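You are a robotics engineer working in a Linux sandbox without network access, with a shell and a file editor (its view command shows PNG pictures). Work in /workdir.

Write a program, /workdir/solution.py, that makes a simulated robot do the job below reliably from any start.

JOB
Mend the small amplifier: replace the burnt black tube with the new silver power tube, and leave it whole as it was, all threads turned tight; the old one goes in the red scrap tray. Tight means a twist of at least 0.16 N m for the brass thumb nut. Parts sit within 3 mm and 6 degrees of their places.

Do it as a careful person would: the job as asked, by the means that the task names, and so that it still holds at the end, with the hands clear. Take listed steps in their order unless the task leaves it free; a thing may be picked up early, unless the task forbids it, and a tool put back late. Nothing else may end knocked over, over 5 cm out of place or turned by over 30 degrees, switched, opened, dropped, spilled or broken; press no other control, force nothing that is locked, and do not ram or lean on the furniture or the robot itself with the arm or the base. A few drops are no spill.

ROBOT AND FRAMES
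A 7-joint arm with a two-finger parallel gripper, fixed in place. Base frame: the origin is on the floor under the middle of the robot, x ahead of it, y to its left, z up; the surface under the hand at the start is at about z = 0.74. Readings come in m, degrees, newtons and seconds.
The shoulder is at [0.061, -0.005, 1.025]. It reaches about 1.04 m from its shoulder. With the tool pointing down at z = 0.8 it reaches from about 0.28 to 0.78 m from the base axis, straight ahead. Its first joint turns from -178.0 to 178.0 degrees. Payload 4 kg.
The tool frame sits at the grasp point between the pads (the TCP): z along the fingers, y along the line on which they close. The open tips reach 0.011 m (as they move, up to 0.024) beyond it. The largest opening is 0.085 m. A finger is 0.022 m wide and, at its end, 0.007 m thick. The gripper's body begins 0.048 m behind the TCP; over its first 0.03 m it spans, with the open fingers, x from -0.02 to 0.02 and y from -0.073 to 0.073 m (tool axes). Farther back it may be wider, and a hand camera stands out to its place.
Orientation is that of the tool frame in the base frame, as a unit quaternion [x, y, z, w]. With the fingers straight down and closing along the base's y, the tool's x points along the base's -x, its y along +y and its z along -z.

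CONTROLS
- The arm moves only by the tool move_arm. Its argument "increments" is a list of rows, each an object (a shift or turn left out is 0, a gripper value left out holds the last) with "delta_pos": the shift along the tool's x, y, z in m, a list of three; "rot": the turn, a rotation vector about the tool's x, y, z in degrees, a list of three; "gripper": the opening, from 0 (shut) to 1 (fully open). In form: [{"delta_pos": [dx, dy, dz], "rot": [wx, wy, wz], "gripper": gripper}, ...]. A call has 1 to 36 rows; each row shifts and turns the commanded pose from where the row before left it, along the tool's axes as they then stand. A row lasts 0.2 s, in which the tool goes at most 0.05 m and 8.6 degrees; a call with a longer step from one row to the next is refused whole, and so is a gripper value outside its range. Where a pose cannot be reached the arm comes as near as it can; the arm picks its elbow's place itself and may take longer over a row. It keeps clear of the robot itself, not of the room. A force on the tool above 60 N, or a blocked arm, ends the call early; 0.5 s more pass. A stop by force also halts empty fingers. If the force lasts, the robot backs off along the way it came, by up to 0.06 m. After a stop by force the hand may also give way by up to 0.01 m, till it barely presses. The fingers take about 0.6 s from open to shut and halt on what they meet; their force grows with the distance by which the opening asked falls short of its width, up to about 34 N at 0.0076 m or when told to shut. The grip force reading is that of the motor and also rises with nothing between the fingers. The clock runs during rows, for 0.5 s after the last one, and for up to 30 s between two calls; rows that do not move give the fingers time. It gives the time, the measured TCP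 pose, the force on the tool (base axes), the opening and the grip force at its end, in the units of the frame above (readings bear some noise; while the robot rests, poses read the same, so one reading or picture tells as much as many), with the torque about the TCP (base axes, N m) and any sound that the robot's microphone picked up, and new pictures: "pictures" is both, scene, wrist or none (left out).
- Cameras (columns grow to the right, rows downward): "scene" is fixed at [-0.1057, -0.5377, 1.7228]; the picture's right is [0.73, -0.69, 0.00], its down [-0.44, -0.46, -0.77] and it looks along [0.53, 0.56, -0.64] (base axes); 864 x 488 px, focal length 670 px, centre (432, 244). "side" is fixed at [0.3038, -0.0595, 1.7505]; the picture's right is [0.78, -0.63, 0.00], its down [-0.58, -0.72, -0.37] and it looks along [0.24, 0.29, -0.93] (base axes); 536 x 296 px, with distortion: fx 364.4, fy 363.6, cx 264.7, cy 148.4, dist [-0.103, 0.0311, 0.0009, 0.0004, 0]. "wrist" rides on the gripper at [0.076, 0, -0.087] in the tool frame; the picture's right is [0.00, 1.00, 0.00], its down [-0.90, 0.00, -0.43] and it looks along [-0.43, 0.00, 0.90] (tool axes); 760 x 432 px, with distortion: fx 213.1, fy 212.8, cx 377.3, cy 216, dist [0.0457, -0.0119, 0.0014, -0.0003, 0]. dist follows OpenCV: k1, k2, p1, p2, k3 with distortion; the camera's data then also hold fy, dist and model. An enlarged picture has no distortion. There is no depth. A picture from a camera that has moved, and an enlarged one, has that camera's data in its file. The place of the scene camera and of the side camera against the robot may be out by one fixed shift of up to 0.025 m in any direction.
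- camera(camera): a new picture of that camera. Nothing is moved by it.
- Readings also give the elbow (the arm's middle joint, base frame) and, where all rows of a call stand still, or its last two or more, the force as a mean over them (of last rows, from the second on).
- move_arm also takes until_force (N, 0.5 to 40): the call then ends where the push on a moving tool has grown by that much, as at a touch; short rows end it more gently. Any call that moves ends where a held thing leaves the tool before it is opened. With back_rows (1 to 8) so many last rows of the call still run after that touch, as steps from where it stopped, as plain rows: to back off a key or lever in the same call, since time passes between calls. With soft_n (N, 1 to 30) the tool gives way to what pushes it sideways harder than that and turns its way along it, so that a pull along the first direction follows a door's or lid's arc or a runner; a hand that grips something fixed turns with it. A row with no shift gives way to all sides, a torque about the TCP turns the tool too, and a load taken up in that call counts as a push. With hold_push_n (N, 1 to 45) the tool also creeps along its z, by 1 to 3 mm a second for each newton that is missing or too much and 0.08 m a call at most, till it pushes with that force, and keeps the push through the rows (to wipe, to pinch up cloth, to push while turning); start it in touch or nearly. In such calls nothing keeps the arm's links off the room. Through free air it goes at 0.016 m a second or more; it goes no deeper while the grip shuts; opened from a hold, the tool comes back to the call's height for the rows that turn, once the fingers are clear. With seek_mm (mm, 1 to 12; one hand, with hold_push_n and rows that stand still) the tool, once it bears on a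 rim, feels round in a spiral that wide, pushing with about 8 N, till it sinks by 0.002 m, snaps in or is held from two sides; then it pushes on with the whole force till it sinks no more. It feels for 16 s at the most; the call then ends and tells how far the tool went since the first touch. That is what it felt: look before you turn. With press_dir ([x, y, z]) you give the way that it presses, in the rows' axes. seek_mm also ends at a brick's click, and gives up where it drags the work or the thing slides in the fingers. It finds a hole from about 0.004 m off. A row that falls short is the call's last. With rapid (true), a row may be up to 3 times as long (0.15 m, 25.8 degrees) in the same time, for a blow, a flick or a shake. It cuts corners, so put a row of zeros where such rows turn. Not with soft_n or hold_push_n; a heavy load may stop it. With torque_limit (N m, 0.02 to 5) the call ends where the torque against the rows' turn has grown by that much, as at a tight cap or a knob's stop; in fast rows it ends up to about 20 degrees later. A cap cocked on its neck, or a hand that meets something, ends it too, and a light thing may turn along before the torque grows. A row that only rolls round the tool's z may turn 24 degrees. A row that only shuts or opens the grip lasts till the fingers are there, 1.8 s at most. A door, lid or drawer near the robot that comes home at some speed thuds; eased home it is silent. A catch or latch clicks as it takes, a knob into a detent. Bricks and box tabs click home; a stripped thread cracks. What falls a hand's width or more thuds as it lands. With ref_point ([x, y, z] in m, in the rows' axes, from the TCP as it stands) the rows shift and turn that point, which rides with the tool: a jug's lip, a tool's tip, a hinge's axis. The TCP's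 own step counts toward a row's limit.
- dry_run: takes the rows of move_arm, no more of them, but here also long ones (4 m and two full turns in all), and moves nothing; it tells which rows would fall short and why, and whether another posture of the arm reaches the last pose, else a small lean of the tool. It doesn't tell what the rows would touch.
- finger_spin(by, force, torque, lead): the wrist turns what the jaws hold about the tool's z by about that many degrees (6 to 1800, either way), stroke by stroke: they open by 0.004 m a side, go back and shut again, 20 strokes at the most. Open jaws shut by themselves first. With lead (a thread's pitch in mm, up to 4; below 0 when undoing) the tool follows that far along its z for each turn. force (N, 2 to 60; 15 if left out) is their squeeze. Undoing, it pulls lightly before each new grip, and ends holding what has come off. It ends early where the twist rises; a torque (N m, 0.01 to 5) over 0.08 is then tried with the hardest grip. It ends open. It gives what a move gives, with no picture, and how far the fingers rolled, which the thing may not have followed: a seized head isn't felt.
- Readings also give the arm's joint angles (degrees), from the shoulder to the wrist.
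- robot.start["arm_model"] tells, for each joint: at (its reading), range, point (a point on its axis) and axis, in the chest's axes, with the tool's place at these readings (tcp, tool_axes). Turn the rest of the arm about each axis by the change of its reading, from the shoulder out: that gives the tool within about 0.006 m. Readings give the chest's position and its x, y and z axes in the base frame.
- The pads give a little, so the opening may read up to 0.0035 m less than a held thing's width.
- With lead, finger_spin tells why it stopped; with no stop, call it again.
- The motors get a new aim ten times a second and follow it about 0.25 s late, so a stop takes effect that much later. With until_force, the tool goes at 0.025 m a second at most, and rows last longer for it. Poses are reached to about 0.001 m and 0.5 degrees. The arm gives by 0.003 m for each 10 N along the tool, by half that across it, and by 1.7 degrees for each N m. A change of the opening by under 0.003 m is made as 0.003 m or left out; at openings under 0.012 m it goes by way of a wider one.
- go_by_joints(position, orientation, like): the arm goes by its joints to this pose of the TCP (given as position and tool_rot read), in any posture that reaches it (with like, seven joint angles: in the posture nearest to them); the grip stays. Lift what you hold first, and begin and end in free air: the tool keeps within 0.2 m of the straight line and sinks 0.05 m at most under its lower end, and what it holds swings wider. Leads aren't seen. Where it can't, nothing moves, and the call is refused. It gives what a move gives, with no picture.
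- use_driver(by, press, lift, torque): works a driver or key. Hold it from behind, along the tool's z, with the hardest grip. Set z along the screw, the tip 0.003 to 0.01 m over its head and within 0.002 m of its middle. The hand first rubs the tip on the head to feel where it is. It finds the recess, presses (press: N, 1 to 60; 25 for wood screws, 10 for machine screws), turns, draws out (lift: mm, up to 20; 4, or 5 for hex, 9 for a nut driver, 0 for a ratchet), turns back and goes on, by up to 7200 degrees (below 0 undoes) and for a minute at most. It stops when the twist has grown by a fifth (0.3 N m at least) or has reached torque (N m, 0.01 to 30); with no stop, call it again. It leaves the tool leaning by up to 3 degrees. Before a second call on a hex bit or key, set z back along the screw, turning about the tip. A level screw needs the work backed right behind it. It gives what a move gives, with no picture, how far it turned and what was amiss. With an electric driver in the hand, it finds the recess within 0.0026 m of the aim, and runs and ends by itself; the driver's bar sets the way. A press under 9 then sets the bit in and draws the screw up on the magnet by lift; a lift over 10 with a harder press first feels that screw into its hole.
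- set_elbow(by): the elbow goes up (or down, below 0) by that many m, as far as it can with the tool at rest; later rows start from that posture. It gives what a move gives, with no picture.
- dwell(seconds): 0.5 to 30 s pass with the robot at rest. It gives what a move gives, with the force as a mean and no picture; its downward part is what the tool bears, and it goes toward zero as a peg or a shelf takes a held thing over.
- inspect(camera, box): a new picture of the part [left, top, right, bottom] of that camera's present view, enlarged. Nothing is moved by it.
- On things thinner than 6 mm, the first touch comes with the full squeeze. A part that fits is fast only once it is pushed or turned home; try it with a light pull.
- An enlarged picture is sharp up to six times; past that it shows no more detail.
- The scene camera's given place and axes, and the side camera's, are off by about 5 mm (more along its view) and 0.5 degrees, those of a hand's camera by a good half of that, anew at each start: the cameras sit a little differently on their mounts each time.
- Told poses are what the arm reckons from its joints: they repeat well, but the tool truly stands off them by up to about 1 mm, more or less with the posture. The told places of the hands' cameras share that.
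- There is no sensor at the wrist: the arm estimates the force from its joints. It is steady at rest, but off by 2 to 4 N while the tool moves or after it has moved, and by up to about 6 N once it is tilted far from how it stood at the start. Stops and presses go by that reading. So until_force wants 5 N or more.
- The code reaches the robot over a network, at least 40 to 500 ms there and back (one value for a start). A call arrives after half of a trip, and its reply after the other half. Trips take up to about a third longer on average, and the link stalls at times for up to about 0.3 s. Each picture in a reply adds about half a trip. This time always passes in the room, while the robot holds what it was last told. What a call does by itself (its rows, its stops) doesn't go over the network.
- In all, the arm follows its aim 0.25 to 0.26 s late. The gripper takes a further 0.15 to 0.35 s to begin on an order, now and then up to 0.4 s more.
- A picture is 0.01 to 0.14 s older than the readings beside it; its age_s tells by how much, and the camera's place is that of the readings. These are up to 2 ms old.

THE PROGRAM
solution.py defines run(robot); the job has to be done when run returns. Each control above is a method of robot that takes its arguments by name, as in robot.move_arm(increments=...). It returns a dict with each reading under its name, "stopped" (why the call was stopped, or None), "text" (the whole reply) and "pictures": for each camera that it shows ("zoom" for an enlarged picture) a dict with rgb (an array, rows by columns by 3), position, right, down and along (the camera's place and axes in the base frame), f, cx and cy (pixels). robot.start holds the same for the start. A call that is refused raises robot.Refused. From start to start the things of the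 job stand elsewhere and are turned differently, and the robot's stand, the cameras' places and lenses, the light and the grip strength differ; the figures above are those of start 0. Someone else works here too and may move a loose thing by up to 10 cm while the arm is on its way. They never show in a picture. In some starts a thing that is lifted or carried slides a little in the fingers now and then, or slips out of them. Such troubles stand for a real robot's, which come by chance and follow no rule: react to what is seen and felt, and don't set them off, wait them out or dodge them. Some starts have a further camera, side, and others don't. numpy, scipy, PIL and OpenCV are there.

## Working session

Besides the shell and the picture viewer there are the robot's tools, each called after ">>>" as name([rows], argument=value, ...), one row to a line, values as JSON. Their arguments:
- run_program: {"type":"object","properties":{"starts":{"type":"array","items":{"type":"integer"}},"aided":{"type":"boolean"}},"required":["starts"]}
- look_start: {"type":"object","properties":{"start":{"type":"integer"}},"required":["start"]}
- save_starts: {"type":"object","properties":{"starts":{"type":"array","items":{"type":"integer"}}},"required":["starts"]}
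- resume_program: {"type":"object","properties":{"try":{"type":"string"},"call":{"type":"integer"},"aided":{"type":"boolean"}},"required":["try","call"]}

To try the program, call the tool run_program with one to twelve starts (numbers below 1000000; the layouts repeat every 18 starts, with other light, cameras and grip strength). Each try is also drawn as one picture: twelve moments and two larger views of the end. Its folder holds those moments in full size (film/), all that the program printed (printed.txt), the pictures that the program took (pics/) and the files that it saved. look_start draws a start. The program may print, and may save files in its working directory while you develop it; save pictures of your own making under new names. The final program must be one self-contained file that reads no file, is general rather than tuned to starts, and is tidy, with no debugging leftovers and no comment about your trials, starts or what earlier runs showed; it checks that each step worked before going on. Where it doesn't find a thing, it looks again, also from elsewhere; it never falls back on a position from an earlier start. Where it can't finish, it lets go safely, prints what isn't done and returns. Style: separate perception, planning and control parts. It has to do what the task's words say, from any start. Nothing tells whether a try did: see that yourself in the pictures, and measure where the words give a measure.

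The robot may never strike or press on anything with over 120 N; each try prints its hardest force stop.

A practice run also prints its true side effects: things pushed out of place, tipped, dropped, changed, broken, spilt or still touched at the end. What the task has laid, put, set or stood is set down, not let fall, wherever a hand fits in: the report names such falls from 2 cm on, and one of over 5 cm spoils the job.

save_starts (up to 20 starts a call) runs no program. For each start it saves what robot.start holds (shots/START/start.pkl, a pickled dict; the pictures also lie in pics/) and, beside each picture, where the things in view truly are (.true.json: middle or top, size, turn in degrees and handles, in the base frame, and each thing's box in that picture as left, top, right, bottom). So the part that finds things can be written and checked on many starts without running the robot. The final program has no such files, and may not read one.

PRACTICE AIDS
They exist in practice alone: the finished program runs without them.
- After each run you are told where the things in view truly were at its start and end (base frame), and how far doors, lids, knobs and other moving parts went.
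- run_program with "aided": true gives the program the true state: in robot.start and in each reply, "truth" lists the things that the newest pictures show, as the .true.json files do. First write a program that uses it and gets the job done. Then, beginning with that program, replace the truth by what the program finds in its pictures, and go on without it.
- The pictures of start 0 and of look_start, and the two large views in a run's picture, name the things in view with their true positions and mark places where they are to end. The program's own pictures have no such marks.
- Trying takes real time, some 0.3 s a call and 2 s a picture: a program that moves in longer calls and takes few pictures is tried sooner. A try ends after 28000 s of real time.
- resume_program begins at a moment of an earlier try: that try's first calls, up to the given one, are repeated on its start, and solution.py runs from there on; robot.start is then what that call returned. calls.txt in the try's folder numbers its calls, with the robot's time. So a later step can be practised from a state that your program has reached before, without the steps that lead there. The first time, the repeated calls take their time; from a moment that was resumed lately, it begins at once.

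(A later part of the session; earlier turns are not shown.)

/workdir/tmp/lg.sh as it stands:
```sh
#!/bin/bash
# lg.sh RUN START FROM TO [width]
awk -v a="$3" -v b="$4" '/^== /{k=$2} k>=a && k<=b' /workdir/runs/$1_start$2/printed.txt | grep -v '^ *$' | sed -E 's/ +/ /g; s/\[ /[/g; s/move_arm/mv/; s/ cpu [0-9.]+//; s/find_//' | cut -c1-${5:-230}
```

>>> run_program(starts=[0,1,6,9], aided=true)

```text
start 0: the program ran to its end; ended at 390 s after 121 calls; force stops 0; side effects: am burnt is still touched; picture: runs/010_start0/film.png
truly, at the start (base frame, m): tube cage middle [0.583, 0.225, 0.843], turned -90.0 degrees; silver power tube middle [0.455, -0.023, 0.763], turned 160.0 degrees; brass thumb nut middle [0.583, 0.283, 0.895], turned -90.0 degrees; brass thumb nut middle [0.583, 0.167, 0.895], turned -90.0 degrees; scrap top [0.443, 0.16, 0.751], turned 135.0 degrees; red scrap tray middle [0.443, 0.16, 0.762], turned 135.0 degrees; amplifier chassis middle [0.605, 0.225, 0.823], turned -90.0 degrees; blue job board middle [0.573, 0.215, 0.75], turned -90.0 degrees
truly, at the end (base frame, m): tube keeper bar middle [0.614, 0.035, 0.751], turned 180.0 degrees; tube cage middle [0.453, 0.396, 0.793], turned -90.0 degrees; silver power tube middle [0.584, 0.251, 0.84], turned -90.0 degrees; silver power tube middle [0.454, -0.029, 0.763], turned -115.0 degrees; brass thumb nut middle [0.594, 0.376, 0.753], turned -101.0 degrees; brass thumb nut middle [0.533, 0.376, 0.753], turned -85.0 degrees; burnt black tube middle [0.447, 0.161, 0.845], turned -53.0 degrees; scrap top [0.444, 0.16, 0.751], turned 135.0 degrees; red scrap tray middle [0.444, 0.16, 0.762], turned 135.0 degrees; blue job board middle [0.574, 0.215, 0.75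], turned -90.0 degrees; amplifier chassis middle [0.606, 0.225, 0.823], turned -90.0 degrees; fretboard oil bottle middle [0.558, 0.525, 0.78], turned -90.0 degrees; string cleaner bottle middle [0.628, 0.525, 0.782], turned -90.0 degrees; wooden care kit middle [0.548, -0.2, 0.755], turned -90.0 degrees; amplifier leaflet middle [0.853, 0.215, 0.873], turned -90.0 degrees; guitar polish bottle middle [0.703, 0.525, 0.79], turned -90.0 degrees
                                                                                                                                                                                                                                                                                                                                                                                                                                                                                                                                                                                                                                                                                                                                                                                                                                                                                                                                                                                                                                                                                                                                                                                                                                                                                                                                                                                                                                                                                                                                                                                                                                                                                                                                                                                                                                                                                                                                                                                                                               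                                                                                                                                                                                                                                                                                                                         
SUMMARY ['8:the hand does not fit into the scrap tray', '8:the hand does not fit into the scrap tray', '8:the hand does not fit into the scrap tray', '8:the hand does not fit into the scrap tray', 'GAVE UP'] t 389.6 calls 121 burnt -1

start 1: the program ran to its end; ended at 73 s after 35 calls; force stops 0; side effects: none; picture: runs/010_start1/film.png
truly, at the start (base frame, m): tube cage middle [0.571, 0.395, 0.843], turned -45.0 degrees; silver power tube middle [0.692, 0.183, 0.763], turned -141.0 degrees; brass thumb nut middle [0.53, 0.436, 0.895], turned -45.0 degrees; brass thumb nut middle [0.612, 0.354, 0.895], turned -45.0 degrees; scrap top [0.762, 0.288, 0.751], turned -45.0 degrees; fret wax bottle middle [0.288, 0.536, 0.766], turned -45.0 degrees
truly, at the end (base frame, m): tube cage middle [0.571, 0.395, 0.843], turned -45.0 degrees; silver power tube middle [0.692, 0.183, 0.763], turned -141.0 degrees; brass thumb nut middle [0.53, 0.436, 0.895], turned -45.0 degrees; brass thumb nut middle [0.612, 0.354, 0.895], turned -45.0 degrees; scrap top [0.762, 0.288, 0.751], turned -45.0 degrees; amplifier chassis middle [0.587, 0.41, 0.823], turned -45.0 degrees; blue job board middle [0.571, 0.38, 0.75], turned -45.0 degrees; fret wax bottle middle [0.288, 0.536, 0.766], turned -45.0 degrees; fretboard oil bottle middle [0.342, 0.589, 0.78], turned -45.0 degrees; red scrap tray middle [0.762, 0.288, 0.762], turned -45.0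 degrees; string cleaner bottle middle [0.391, 0.639, 0.782], turned -45.0 degrees; amplifier leaflet middle [0.769, 0.578, 0.873], turned -45.0 degrees; guitar polish bottle middle [0.444, 0.692, 0.79], turned -45.0 degrees
                                                                                                                                                                                                                                                                                                                                                                                                                                                                                                                                                                                                                                                                                                                                                                                                                                                                                                                                                                                                                                                                                                                                                                                                                                                                                                                                                                                                                                                                                                                                                                                                                                                                                                                                                                                                                                                                                                                                                                                                                                                                                                                                                                                                                                                               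                                                                                                                     
SUMMARY ['1:the arm was stopped: it fell short', '1:the arm was stopped: it fell short', '1:the arm was stopped: it fell short', '1:the arm was stopped: it fell short', 'GAVE UP'] t 73.4 calls 35 burnt None

start 6: the program ran to its end; ended at 780 s after 299 calls; force stops 0; side effects: none; picture: runs/010_start6/film.png
truly, at the start (base frame, m): tube cage middle [0.533, -0.125, 0.843], turned -90.0 degrees; silver power tube middle [0.365, -0.324, 0.763], turned 78.0 degrees; brass thumb nut middle [0.533, -0.067, 0.895], turned -90.0 degrees; brass thumb nut middle [0.533, -0.183, 0.895], turned -90.0 degrees; scrap top [0.593, -0.335, 0.751], turned -90.0 degrees; fret wax bottle middle [0.433, 0.175, 0.766], turned -90.0 degrees; fretboard oil bottle middle [0.508, 0.175, 0.78], turned -90.0 degrees; amplifier chassis middle [0.555, -0.125, 0.823], turned -90.0 degrees; string cleaner bottle middle [0.578, 0.175, 0.782], turned -90.0 degrees
truly, at the end (base frame, m): tube cage middle [0.534, -0.125, 0.843], turned -91.0 degrees; silver power tube middle [0.534, -0.15, 0.84], turned -71.0 degrees; brass thumb nut middle [0.534, -0.066, 0.898], turned 95.0 degrees; brass thumb nut middle [0.534, -0.182, 0.895], turned 86.0 degrees; burnt black tube middle [0.593, -0.333, 0.767], turned 157.0 degrees; scrap top [0.594, -0.335, 0.751], turned -90.0 degrees; amplifier chassis middle [0.556, -0.124, 0.823], turned -90.0 degrees; blue job board middle [0.524, -0.135, 0.75], turned -90.0 degrees; amplifier leaflet middle [0.803, -0.135, 0.873], turned -90.0 degrees; fretboard oil bottle middle [0.508, 0.175, 0.78], turned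 -90.0 degrees; string cleaner bottle middle [0.578, 0.175, 0.782], turned -90.0 degrees; guitar polish bottle middle [0.653, 0.175, 0.79], turned -90.0 degrees; fret wax bottle middle [0.433, 0.175, 0.766], turned -90.0 degrees; red scrap tray middle [0.594, -0.335, 0.762], turned -90.0 degrees
                                                                                                                                                                                                                                                                                                                                                                                                                                                                                                                                                                                                                                                                                                                                                                                                                                                                                                                                                                                                                                                                                                                                                                                                                                                                                                                                                                                                                                                                                                                                                                                                                                                                                                                                                                                                                                                                                                                                                                                                                                                                                                                                                                                       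                                                                                                                                                                                            
SUMMARY ['10:the arm was stopped: it fell short', '13:the left nut does not get tight', '13:the arm was stopped: it fell short', '13:the arm was stopped: it fell short', 'GAVE UP'] t 780.2 calls 299 burnt -1

start 9: the program ran to its end; ended at 981 s after 333 calls; force stops 0; side effects: none; picture: runs/010_start9/film.png
truly, at the start (base frame, m): tube cage middle [0.633, 0.075, 0.843], turned -90.0 degrees; silver power tube middle [0.496, 0.055, 0.763], turned -10.0 degrees; brass thumb nut middle [0.633, 0.133, 0.895], turned -90.0 degrees; brass thumb nut middle [0.633, 0.017, 0.895], turned -90.0 degrees; scrap top [0.693, -0.135, 0.751], turned -90.0 degrees; fret wax bottle middle [0.533, 0.375, 0.766], turned -90.0 degrees; amplifier chassis middle [0.656, 0.075, 0.823], turned -90.0 degrees; blue job board middle [0.623, 0.065, 0.75], turned -90.0 degrees; fretboard oil bottle middle [0.608, 0.375, 0.78], turned -90.0 degrees
truly, at the end (base frame, m): tube cage middle [0.634, 0.075, 0.843], turned -90.0 degrees; silver power tube middle [0.633, 0.049, 0.84], turned -61.0 degrees; brass thumb nut middle [0.633, 0.133, 0.895], turned -75.0 degrees; brass thumb nut middle [0.633, 0.017, 0.895], turned 97.0 degrees; burnt black tube middle [0.702, -0.136, 0.767], turned -5.0 degrees; scrap top [0.693, -0.135, 0.751], turned -90.0 degrees; amplifier chassis middle [0.655, 0.074, 0.823], turned -90.0 degrees; blue job board middle [0.623, 0.065, 0.75], turned -90.0 degrees; red scrap tray middle [0.693, -0.135, 0.762], turned -90.0 degrees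; fretboard oil bottle middle [0.608, 0.375, 0.78], turned -90.0 degrees; fret wax bottle middle [0.533, 0.375, 0.766], turned -90.0 degrees; amplifier leaflet middle [0.903, 0.065, 0.873], turned -90.0 degrees; string cleaner bottle middle [0.678, 0.375, 0.782], turned -90.0 degrees
                                                                                                                                                                                                                                                                                                                                                                                                                                                                                                                                                                                                                                                                                                                                                                                                                                                                                                                                                                                                                                                                                                                                                                                                                                                                                                                                                                                                                                                                                                                                                                                                                                                                                                                                                                                                                                                                                                                                                                                                                                                                                                                                                                                                   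                                                                                                                                                                                 
SUMMARY ['8:the arm was stopped: it fell short', '8:the arm was stopped: it fell short', '8:the arm was stopped: it fell short', '12:the right nut does not get tight', 'FINISHED'] t 981.3 calls 333 burnt -1
```

```bash
cd /workdir; sed -i 's/s\/ cpu \[0-9.\]+\/\/;/s\/ cpu [0-9.]+\/\/; s\/ yaw -?[0-9.]+ tilt\/ tilt\/;/' tmp/lg.sh; tmp/lg.sh 010 6 3 8 190
```

```text
== 3 take off the left nut (after call 20)
 [21] mv 27 t=60 p=[-0.1 57.3 191.6] h=61.0 l=0.1 w=35.6 F=[0.7 0.3 1. ] Tz=0.08 j=[6 29 22 89 -11 63 -99] 
 [22] mv 1 t=61 p=[0.2 57.4 187.2] h=61.9 l=0.1 w=35.6 F=[0.9 -0.3 1.1] Tz=0.05 j=[6 29 21 90 -11 62 -99] 
 [23] mv 4 {'until_force': 9} t=62 p=[-0.1 57.8 169. ] h=61.8 l=0.1 w=35.6 F=[1.1 0.4 0.7] Tz=0.13 j=[5 30 21 92 -12 59 -98] 
 [24] mv 1 t=63 p=[-0.2 57.8 169.1] h=61.4 l=0.1 w=35.6 F=[-0.1 -0.7 1. ] Tz=0.16 j=[5 30 21 92 -12 59 -98] 
 [25] mv 13 t=67 p=[0.7 57.3 168.8] h=-78.4 l=-0.4 w=24.1 F=[1.7 -2.6 0.6] Tz=-0.03 j=[-47 56 -80 90 56 81 64] 
 [26] mv 22 t=75 p=[1. 56.2 170.4] h=-78.5 l=0.0 w=23.8 F=[-0.5 -2.9 -0.1] Tz=-0.03 j=[-47 56 -80 89 55 81 64] 
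 [27] mv 22 t=82 p=[0.9 56.5 171.3] h=-78.6 l=-0.3 w=23.1 F=[0.2 -1.5 0.7] Tz=-0.18 j=[-47 56 -80 90 56 82 64] 
 [28] mv 22 t=90 p=[1. 56.3 172.7] h=-78.5 l=-0.3 w=24.1 F=[-0.7 -1. 1.1] Tz=0.0 j=[-47 56 -80 89 56 82 64] 
 [29] mv 22 t=98 p=[1. 56.5 173.1] h=-78.5 l=-0.2 w=23.8 F=[0. -0.8 1. ] Tz=-0.07 j=[-47 55 -80 89 55 82 64] 
 [30] mv 22 t=105 p=[1. 56. 174.1] h=-78.5 l=-0.2 w=23.1 F=[-0.9 -3.4 -0.8] Tz=0.07 j=[-47 55 -80 89 55 82 64] 
 [31] mv 22 t=113 p=[0.7 56.5 175.4] h=-78.5 l=-0.3 w=24.1 F=[1.3 -3.1 1.5] Tz=0.02 j=[-47 55 -80 89 55 82 64] 
 [32] mv 22 t=121 p=[0.9 56.8 175.9] h=-78.4 l=-0.0 w=23.8 F=[0.2 -3.3 3.1] Tz=0.09 j=[-47 55 -80 89 55 82 65] 
 [33] mv 22 t=128 p=[0.9 56. 177.7] h=-78.4 l=-0.3 w=23.1 F=[-1.6 -3.2 0.7] Tz=0.09 j=[-47 55 -80 89 55 82 64] 
 [34] mv 8 {'until_force': 7} t=130 p=[0.9 56. 177.8] h=-78.1 l=-0.2 w=23.1 F=[-2.5 -2.8 0.9] Tz=0.17 j=[-47 55 -80 89 55 82 65] STOP stopped in row 6: the force on the tool changed by as mu
 [35] mv 1 t=131 p=[0.9 56. 177.7] h=-78.5 l=-0.2 w=23.1 F=[-2.5 -4.1 4.8] Tz=0.13 j=[-47 55 -80 89 55 82 65] 
 [36] mv 22 t=139 p=[0.9 56.6 174.9] h=-78.7 l=0.1 w=24.1 F=[0.3 -2.7 3.9] Tz=0.08 j=[-47 55 -80 89 55 82 64] 
 [37] mv 8 {'until_force': 7} t=141 p=[0. 58. 182.4] h=-78.9 l=0.1 w=24.1 F=[1.4 -0.4 0. ] Tz=-0.09 j=[-47 54 -80 88 54 82 65] 
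 <38> in_fingers nut s=1.15 [0.3 58.9 166.7] yaw -78.9 el -1.4 moved [-0.8 0.4 -1.1 -0.2 1.3 -0. ] TRUE d=[2. 0.3 -1.1] tilt 1
 [39] mv 14 t=145 p=[8.9 149.5 46.7] h=-90.0 l=-1.5 w=24.1 F=[0.2 -0.3 0.8] Tz=0.15 j=[-31 62 -66 96 64 67 36] 
 <40> in_fingers nut s=1.08 [9.1 149.5 30.9] yaw -90.0 el 0.4 moved [0.3 -0.3 -0.2 -0.1 -0.3 -0. ] TRUE d=[2. -0.2 -1. ] tilt 1
 [41] mv 1 t=147 p=[10.5 149.8 45.6] h=-90.0 l=-0.6 w=24.1 F=[0. -1.4 1.2] Tz=0.11 j=[-32 62 -66 96 63 66 37] 
 [42] mv 3 {'until_force': 8} t=148 p=[10.1 150.2 34.6] h=-90.0 l=-0.7 w=24.1 F=[1.2 -0.1 2. ] Tz=0.04 j=[-31 63 -65 96 64 65 36] 
 [43] mv 7 {'until_force': 5.5} t=150 p=[10.1 149.8 26.9] h=-90.0 l=-0.7 w=24.1 F=[1.8 0.1 2.4] Tz=0.01 j=[-31 64 -65 97 65 64 36] STOP stopped in row 7: the force on the tool changed by as 
 [44] mv 1 t=151 p=[10.1 149.8 26.9] h=-90.0 l=-0.7 w=37.6 F=[2.1 0.1 2. ] Tz=0.0 j=[-31 64 -65 97 65 64 36] 
== 4 take off the right nut (after call 44)
 [45] mv 25 t=157 p=[6.9 52.6 190.3] h=166.6 l=-0.8 w=34.7 F=[0. 0.4 0.8] Tz=0.04 j=[-39 40 -53 85 33 71 -32] 
 [46] mv 25 t=163 p=[1. -58.7 192.2] h=48.6 l=-0.4 w=34.7 F=[0.1 1.9 1.6] Tz=0.01 j=[-35 34 -24 81 14 66 -121] 
 [47] mv 1 t=163 p=[0.2 -57.9 186.9] h=48.6 l=0.2 w=34.7 F=[0.6 -0.1 2.7] Tz=0.12 j=[-35 34 -23 82 14 66 -121] 
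 [48] mv 4 {'until_force': 9} t=165 p=[-0.5 -57.6 168.4] h=48.6 l=0.2 w=34.7 F=[-0.4 -0.2 2.4] Tz=0.26 j=[-34 36 -23 84 15 63 -122] 
 [49] mv 1 t=166 p=[1.2 -58.4 168.4] h=48.2 l=0.2 w=34.7 F=[2.1 0.6 0.4] Tz=0.16 j=[-34 35 -22 84 15 62 -122] 
 [50] mv 13 t=171 p=[-0.1 -59.6 169.1] h=-91.6 l=-0.4 w=23.1 F=[-3.7 -1.3 -1.6] Tz=0.03 j=[-56 58 -79 83 57 84 66] 
 [51] mv 22 t=179 p=[-0. -59.8 170.7] h=-91.8 l=-0.7 w=23.8 F=[-1.3 -2.1 1. ] Tz=-0.04 j=[-56 58 -79 83 57 84 66] 
 [52] mv 22 t=186 p=[-0.2 -60.2 171.6] h=-91.6 l=-0.7 w=24.1 F=[-0.5 -2. 0.5] Tz=0.08 j=[-56 58 -79 83 57 84 66] 
 [53] mv 22 t=194 p=[-0.1 -60. 172.5] h=-91.8 l=-0.7 w=23.8 F=[-1.1 -3. 0.8] Tz=0.02 j=[-56 57 -79 83 57 84 66] 
 [54] mv 22 t=201 p=[0. -60. 173.9] h=-91.9 l=-0.8 w=23.1 F=[0.5 -2.4 0.7] Tz=0.02 j=[-56 57 -79 83 57 84 66] 
 [55] mv 22 t=209 p=[0.2 -60.5 174.9] h=-91.8 l=-0.5 w=24.1 F=[0.3 -2.9 1.3] Tz=-0.14 j=[-56 57 -79 83 57 84 66] 
 [56] mv 22 t=217 p=[0.3 -59.9 176.1] h=-91.6 l=-0.5 w=23.8 F=[-0.7 -1.2 1. ] Tz=0.16 j=[-56 57 -79 83 57 85 67] 
 [57] mv 22 t=225 p=[0. -60.6 176.7] h=-91.8 l=-0.9 w=23.1 F=[-0.5 -1.6 0.5] Tz=0.09 j=[-56 57 -79 83 57 84 66] 
 [58] mv 22 t=232 p=[0.3 -60.2 177.9] h=-91.6 l=-0.6 w=24.1 F=[0.8 -1.9 -0.2] Tz=0.04 j=[-56 57 -79 82 57 85 67] 
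 [59] mv 8 {'until_force': 7} t=234 p=[0.3 -60.2 177.9] h=-91.6 l=-0.5 w=24.1 F=[1.6 -2. 0.2] Tz=0.03 j=[-56 57 -79 82 57 85 67] STOP stopped in row 6: the force on the tool changed by as mu
 [60] mv 1 t=235 p=[0.3 -60.1 177.9] h=-91.8 l=-0.7 w=24.1 F=[-0.8 -3. 6.9] Tz=0.04 j=[-56 57 -79 82 57 85 67] 
 [61] mv 22 t=242 p=[0.4 -59.4 175.4] h=-91.7 l=-0.2 w=23.8 F=[-0.9 -2.4 2.4] Tz=0.12 j=[-56 57 -79 82 56 84 67] 
 [62] mv 8 {'until_force': 7} t=245 p=[0.4 -58.1 182.9] h=-91.7 l=-0.2 w=23.8 F=[0.5 -1.2 0.2] Tz=0.03 j=[-56 57 -79 82 56 85 67] 
 <63> in_fingers nut s=1.26 [0.2 -56.8 167.3] yaw -91.7 el -1.1 moved [-1.3 -0.2 -1.1 -0.1 1.2 0. ] TRUE d=[0.8 -0.4 -0.6] tilt 1
 [64] mv 22 t=250 p=[-48.8 149.2 46.4] h=-90.3 l=-1.2 w=23.8 F=[-0.8 0.7 2.6] Tz=-0.09 j=[-35 59 -67 108 65 62 29] 
 <65> in_fingers nut s=1.13 [-48.5 150.2 30.5] yaw -90.3 el -0.1 moved [0. 0.5 -0.3 -0. 0.1 0. ] TRUE d=[1.5 0.1 -0.4] tilt 1
 [66] mv 1 t=251 p=[-49.6 148.6 45.3] h=-89.8 l=-1.6 w=23.8 F=[1.4 -0.2 1.8] Tz=-0.03 j=[-35 59 -67 108 65 63 29] 
 [67] mv 3 {'until_force': 8} t=252 p=[-49.9 148.4 33.8] h=-89.8 l=-1.6 w=23.8 F=[1.4 -0.4 1.6] Tz=0.17 j=[-34 60 -67 108 67 62 28] 
 [68] mv 7 {'until_force': 5.5} t=254 p=[-49.9 148.2 27.3] h=-89.8 l=-1.6 w=23.8 F=[0.8 -0.6 3. ] Tz=0.03 j=[-34 61 -66 109 67 62 28] STOP stopped in row 6: the force on the tool changed by 
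 [69] mv 1 t=256 p=[-49.9 148.2 27.3] h=-89.8 l=-1.6 w=37.6 F=[1.1 -0.7 2.5] Tz=0.03 j=[-34 61 -66 109 67 62 28] 
== 5 take off the cage (after call 69)
 [70] mv 17 t=260 p=[1. -1. 182.3] h=-89.7 l=-0.4 w=64.4 F=[-0.2 1. 2.1] Tz=0.09 j=[-51 55 -79 85 54 84 62] 
 [71] set_elbow 0 {'by': 0.3} t=263 p=[0.9 -0.9 182.8] h=-90.0 l=-0.5 w=64.4 F=[0.5 -0.4 0.4] Tz=0.14 j=[-24 31 -16 86 10 62 96] 
 TEXT out of reach, approached as far as the arm can: row 1
 <72> near cage s=0.71 [0.6 -0.1 141.8] yaw -90.0 el 0.0 moved [0.1 0.6 -0.2 0. 0. 0. ] TRUE d=[0.8 0.2 -0.1] tilt 0
 [73] mv 1 t=264 p=[0.8 0. 175.6] h=-90.0 l=-0.1 w=64.4 F=[1.1 -1. 1.7] Tz=0.16 j=[-25 32 -16 87 9 61 96] 
 [74] mv 1 t=265 p=[1.1 0.5 173.9] h=-90.0 l=-0.1 w=64.4 F=[0.3 0.6 1.2] Tz=0.09 j=[-25 32 -16 88 10 61 96] 
 [75] mv 7 {'until_force': 9} t=267 p=[1. 0.6 141.8] h=-90.0 l=-0.0 w=64.4 F=[0.6 0.3 2.4] Tz=0.0 j=[-24 34 -15 90 10 56 96] 
 [76] mv 1 t=268 p=[0.3 -0.5 142. ] h=-90.0 l=0.2 w=64.4 F=[1.8 -0.7 1.8] Tz=-0.13 j=[-25 34 -16 90 10 56 96] 
 [77] mv 1 t=270 p=[0.4 -0.4 141.9] h=-90.0 l=0.2 w=47.9 F=[1.1 -0.5 1.9] Tz=-0.16 j=[-25 34 -16 90 10 56 96] 
 [78] mv 23 {'until_force': 18} t=275 p=[0.3 -1. 255.1] h=-90.1 l=0.2 w=47.9 F=[0.9 -2.7 -1.4] Tz=0.11 j=[-25 28 -17 78 8 74 98] 
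 <79> in_fingers cage s=0.76 [0.3 -0.2 255. ] yaw -89.9 el 0.8 moved [-0.4 -0.1 0.1 0. -0.8 0.2] TRUE d=[1.2 -0.6 0.2] tilt 0
 [80] mv 19 t=280 p=[-130.8 169. 112.7] h=-90.0 l=1.3 w=47.9 F=[0.4 0.2 0.4] Tz=-0.05 j=[-10 22 -20 120 10 38 73] 
 <81> in_fingers cage s=0.79 [-131.1 169.4 112.9] yaw -89.8 el -0.4 moved [0.4 -0.2 0.2 0.1 0.1 0. ] TRUE d=[1.5 -0.2 -0. ] tilt 1
 [82] mv 1 t=282 p=[-129.1 169.1 109.3] h=-90.0 l=1.0 w=47.9 F=[-0.2 -1.1 -0.1] Tz=0.03 j=[-9 23 -20 120 11 37 72] 
 [83] mv 3 {'until_force': 8} t=283 p=[-129.8 169.3 98.2] h=-90.0 l=1.0 w=47.9 F=[1.6 0.8 0.8] Tz=0.09 j=[-8 24 -19 121 12 35 71] 
 [84] mv 7 {'until_force': 5.5} t=285 p=[-129.7 169.4 92.2] h=-90.1 l=0.8 w=47.9 F=[1.6 -0.9 -1.3] Tz=0.07 j=[-8 25 -18 121 12 34 70] STOP stopped in row 6: the force on the tool changed by 
 [85] mv 1 t=286 p=[-129.6 169.5 92.3] h=-90.1 l=0.8 w=62.4 F=[1.8 -1.3 1. ] Tz=0.09 j=[-8 25 -18 121 12 34 70] 
== 6 take off the keeper bar (after call 85)
 [86] mv 19 t=291 p=[0.4 -0.5 193.1] h=-90.1 l=0.1 w=50.5 F=[0.2 -0.1 0.3] Tz=0.17 j=[-26 31 -18 86 10 64 96] 
 <87> near keeper bar s=1.17 [0.9 0.2 136.2] yaw -89.9 el 0.0 moved [-0.2 0.9 0.2 0. 0. 0.1] TRUE d=[1. 0.5 0.3] tilt 0
 [88] mv 1 t=293 p=[0.9 0.5 187. ] h=-89.6 l=-0.0 w=50.5 F=[1.4 -0.9 0.7] Tz=0.1 j=[-26 31 -18 86 10 63 96] 
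 [89] mv 1 t=294 p=[1.2 -0.1 185.6] h=-90.1 l=-0.0 w=50.5 F=[1.7 -0.9 2.1] Tz=0.18 j=[-26 31 -18 86 10 62 96] 
 [90] mv 7 {'until_force': 9} t=296 p=[0.6 -0.2 152.3] h=-90.1 l=0.1 w=50.5 F=[0.7 -1.3 2.7] Tz=0.13 j=[-26 34 -17 89 11 57 95] 
 [91] mv 1 t=296 p=[1. 1.1 154. ] h=-90.1 l=0.1 w=50.5 F=[-0.5 -1.4 2.4] Tz=0.2 j=[-25 33 -17 89 11 58 95] 
 [92] mv 1 t=298 p=[0.8 0.7 154.1] h=-90.1 l=-0.2 w=33.7 F=[-0.1 -0.8 1.5] Tz=0.15 j=[-25 33 -17 89 11 58 95] 
 [93] mv 6 {'until_force': 18} t=300 p=[1.1 0.2 183.9] h=-90.1 l=-0.3 w=33.7 F=[1.2 -0.4 -0.2] Tz=-0.09 j=[-25 31 -17 87 10 62 95] 
 <94> in_fingers keeper bar s=1.16 [1.4 0. 165.4] yaw -89.1 el 1.1 moved [-0.9 0.3 -0.6 0.1 -0.7 1. ] TRUE d=[1.6 0.2 0.5] tilt 1
 [95] mv 14 t=306 p=[-131.2 9.6 47.6] h=-91.1 l=0.8 w=33.3 F=[0.9 -0.4 1.1] Tz=0.1 j=[-30 32 -14 120 14 28 94] 
 <96> in_fingers keeper bar s=1.36 [-131.3 10.2 29.6] yaw -90.0 el -1.0 moved [-0.4 -0.3 0.4 0.1 1. 0.1] TRUE d=[1.8 0.4 -0.3] tilt 1
 [97] mv 1 t=308 p=[-129.8 9.9 42.5] h=-91.1 l=-0.3 w=33.3 F=[0.6 0.5 1.3] Tz=0.07 j=[-27 33 -12 121 15 27 92] 
 [98] mv 3 {'until_force': 8} t=309 p=[-129.5 10.2 31.9] h=-91.1 l=-0.3 w=33.3 F=[0.7 -0.8 1.4] Tz=0.08 j=[-27 34 -11 121 16 25 91] 
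 [99] mv 7 {'until_force': 5.5} t=311 p=[-129. 10.3 25.9] h=-91.1 l=-0.2 w=33.3 F=[0.3 0.5 2.4] Tz=0.1 j=[-26 35 -11 121 16 24 91] STOP stopped in row 5: the force on the tool changed by as 
 [100] mv 1 t=312 p=[-129.7 9.2 25.9] h=-91.1 l=-0.2 w=47.2 F=[0.5 0.2 1.3] Tz=0.13 j=[-27 35 -11 121 16 24 91] 
== 7 tell the burnt tube (after call 100)
 [101] mv 12 t=316 p=[-79.6 -59.7 199.9] h=-89.8 l=-0.2 w=85.1 F=[0.5 0.7 0.8] Tz=0.14 j=[-38 24 -18 96 8 61 107] 
 brightness 71.0
 brightness 27.5
== 8 put the black tube in the scrap tray (after call 102)
 [103] mv 20 t=321 p=[-40.4 -49.4 193.6] h=-177.5 l=-26.9 w=41.3 F=[1.5 -1.2 0.1] Tz=-0.27 j=[-13 45 6 63 5 96 20] 
 [104] mv 20 t=326 p=[0.4 -38.9 184.5] h=89.9 l=-54.8 w=41.3 F=[1. 0.3 0.1] Tz=0.22 j=[-51 59 -23 59 -23 96 -53] 
 [105] mv 1 t=326 p=[-0.4 -38.2 178.4] h=90.0 l=-54.7 w=41.3 F=[1.3 0.4 1.2] Tz=0.25 j=[-51 59 -23 59 -23 96 -52] 
 [106] mv 1 t=327 p=[0.6 -38.9 176. ] h=90.5 l=-55.3 w=41.3 F=[1.9 0.3 2.1] Tz=0.23 j=[-51 60 -23 59 -23 96 -52] 
 [107] mv 14 {'until_force': 9} t=331 p=[0.2 -39.7 108.9] h=90.5 l=-55.3 w=41.3 F=[2.8 1.1 1.8] Tz=0.42 j=[-51 66 -23 60 -21 91 -48] 
 [108] mv 1 t=331 p=[0.3 -39.2 109.4] h=89.9 l=-55.2 w=41.3 F=[2.3 0.3 1.6] Tz=0.4 j=[-51 66 -23 61 -21 90 -48] 
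 [109] mv 1 t=333 p=[-0.5 -39.3 109.8] h=89.9 l=-54.8 w=29.0 F=[-0.5 -1.6 -0.2] Tz=0.36 j=[-51 65 -23 61 -21 90 -48] 
 [110] mv 12 {'until_force': 35} t=336 p=[0.4 -38.4 133.7] h=89.9 l=-54.9 w=29.0 F=[0.9 -0.7 -1. ] Tz=0.21 j=[-51 63 -23 61 -21 92 -50] HEARD pop
 <111> in_fingers tube s=0.54 [0.8 -22.9 87.5] yaw -94.6 el 85.1 moved [-0.8 -0.5 -2.5 0. -5.2 0.6] TRUE d=[1. -0.1 -0. ] tilt 0
 [112] mv 22 t=342 p=[59.9 -193.6 117.8] h=89.4 l=24.2 w=29.0 F=[1.5 0.1 0.8] Tz=0.2 j=[-16 46 6 76 23 51 -83] 
 <113> near scrap tray s=1.08 [59.5 -210.8 30. ] yaw 90.1 el 0.0 moved [-2.5 1.2 -0. 0. 0. 0. ] TRUE d=[1.3 0. 0.1] tilt 0
 <114> in_fingers tube s=0.83 [60. -236. 94.7] yaw 89.9 el 17.0 moved [0.3 -0.1 0.8 -0. -1.3 -0.1] TRUE d=[1.9 -0. 2.5] tilt 79
 [115] mv 4 t=345 p=[58.7 -196.3 76.2] h=89.5 l=25.3 w=29.0 F=[0.5 0.6 1.5] Tz=0.25 j=[-15 49 7 78 25 46 -87] 
 <116> in_fingers tube s=0.81 [58.6 -239. 53.8] yaw 89.9 el 15.9 moved [0. 0.3 -0.1 0. 0. -0.1] TRUE d=[1.5 -0.9 2. ] tilt 80
 [117] mv 1 t=347 p=[59.2 -196.3 73.9] h=89.5 l=25.2 w=29.0 F=[-0.3 -0.6 0.7] Tz=0.13 j=[-15 49 7 78 25 46 -87] 
 [118] mv 6 {'until_force': 8} t=349 p=[59.4 -196.6 47.5] h=89.5 l=25.2 w=29.0 F=[0.9 -1.4 1.8] Tz=0.0 j=[-15 52 8 79 25 43 -88] 
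 [119] mv 7 {'until_force': 5.5} t=351 p=[59.2 -196.4 40.7] h=89.6 l=25.6 w=29.0 F=[0.9 0.1 1.3] Tz=0.13 j=[-14 52 8 79 26 41 -89] STOP stopped in row 7: the force on the tool changed by as 
 [120] mv 1 t=352 p=[59.1 -196.4 40.5] h=89.6 l=25.2 w=33.7 F=[0.9 0. 0.1] Tz=0.18 j=[-15 52 8 80 25 41 -89] 
```

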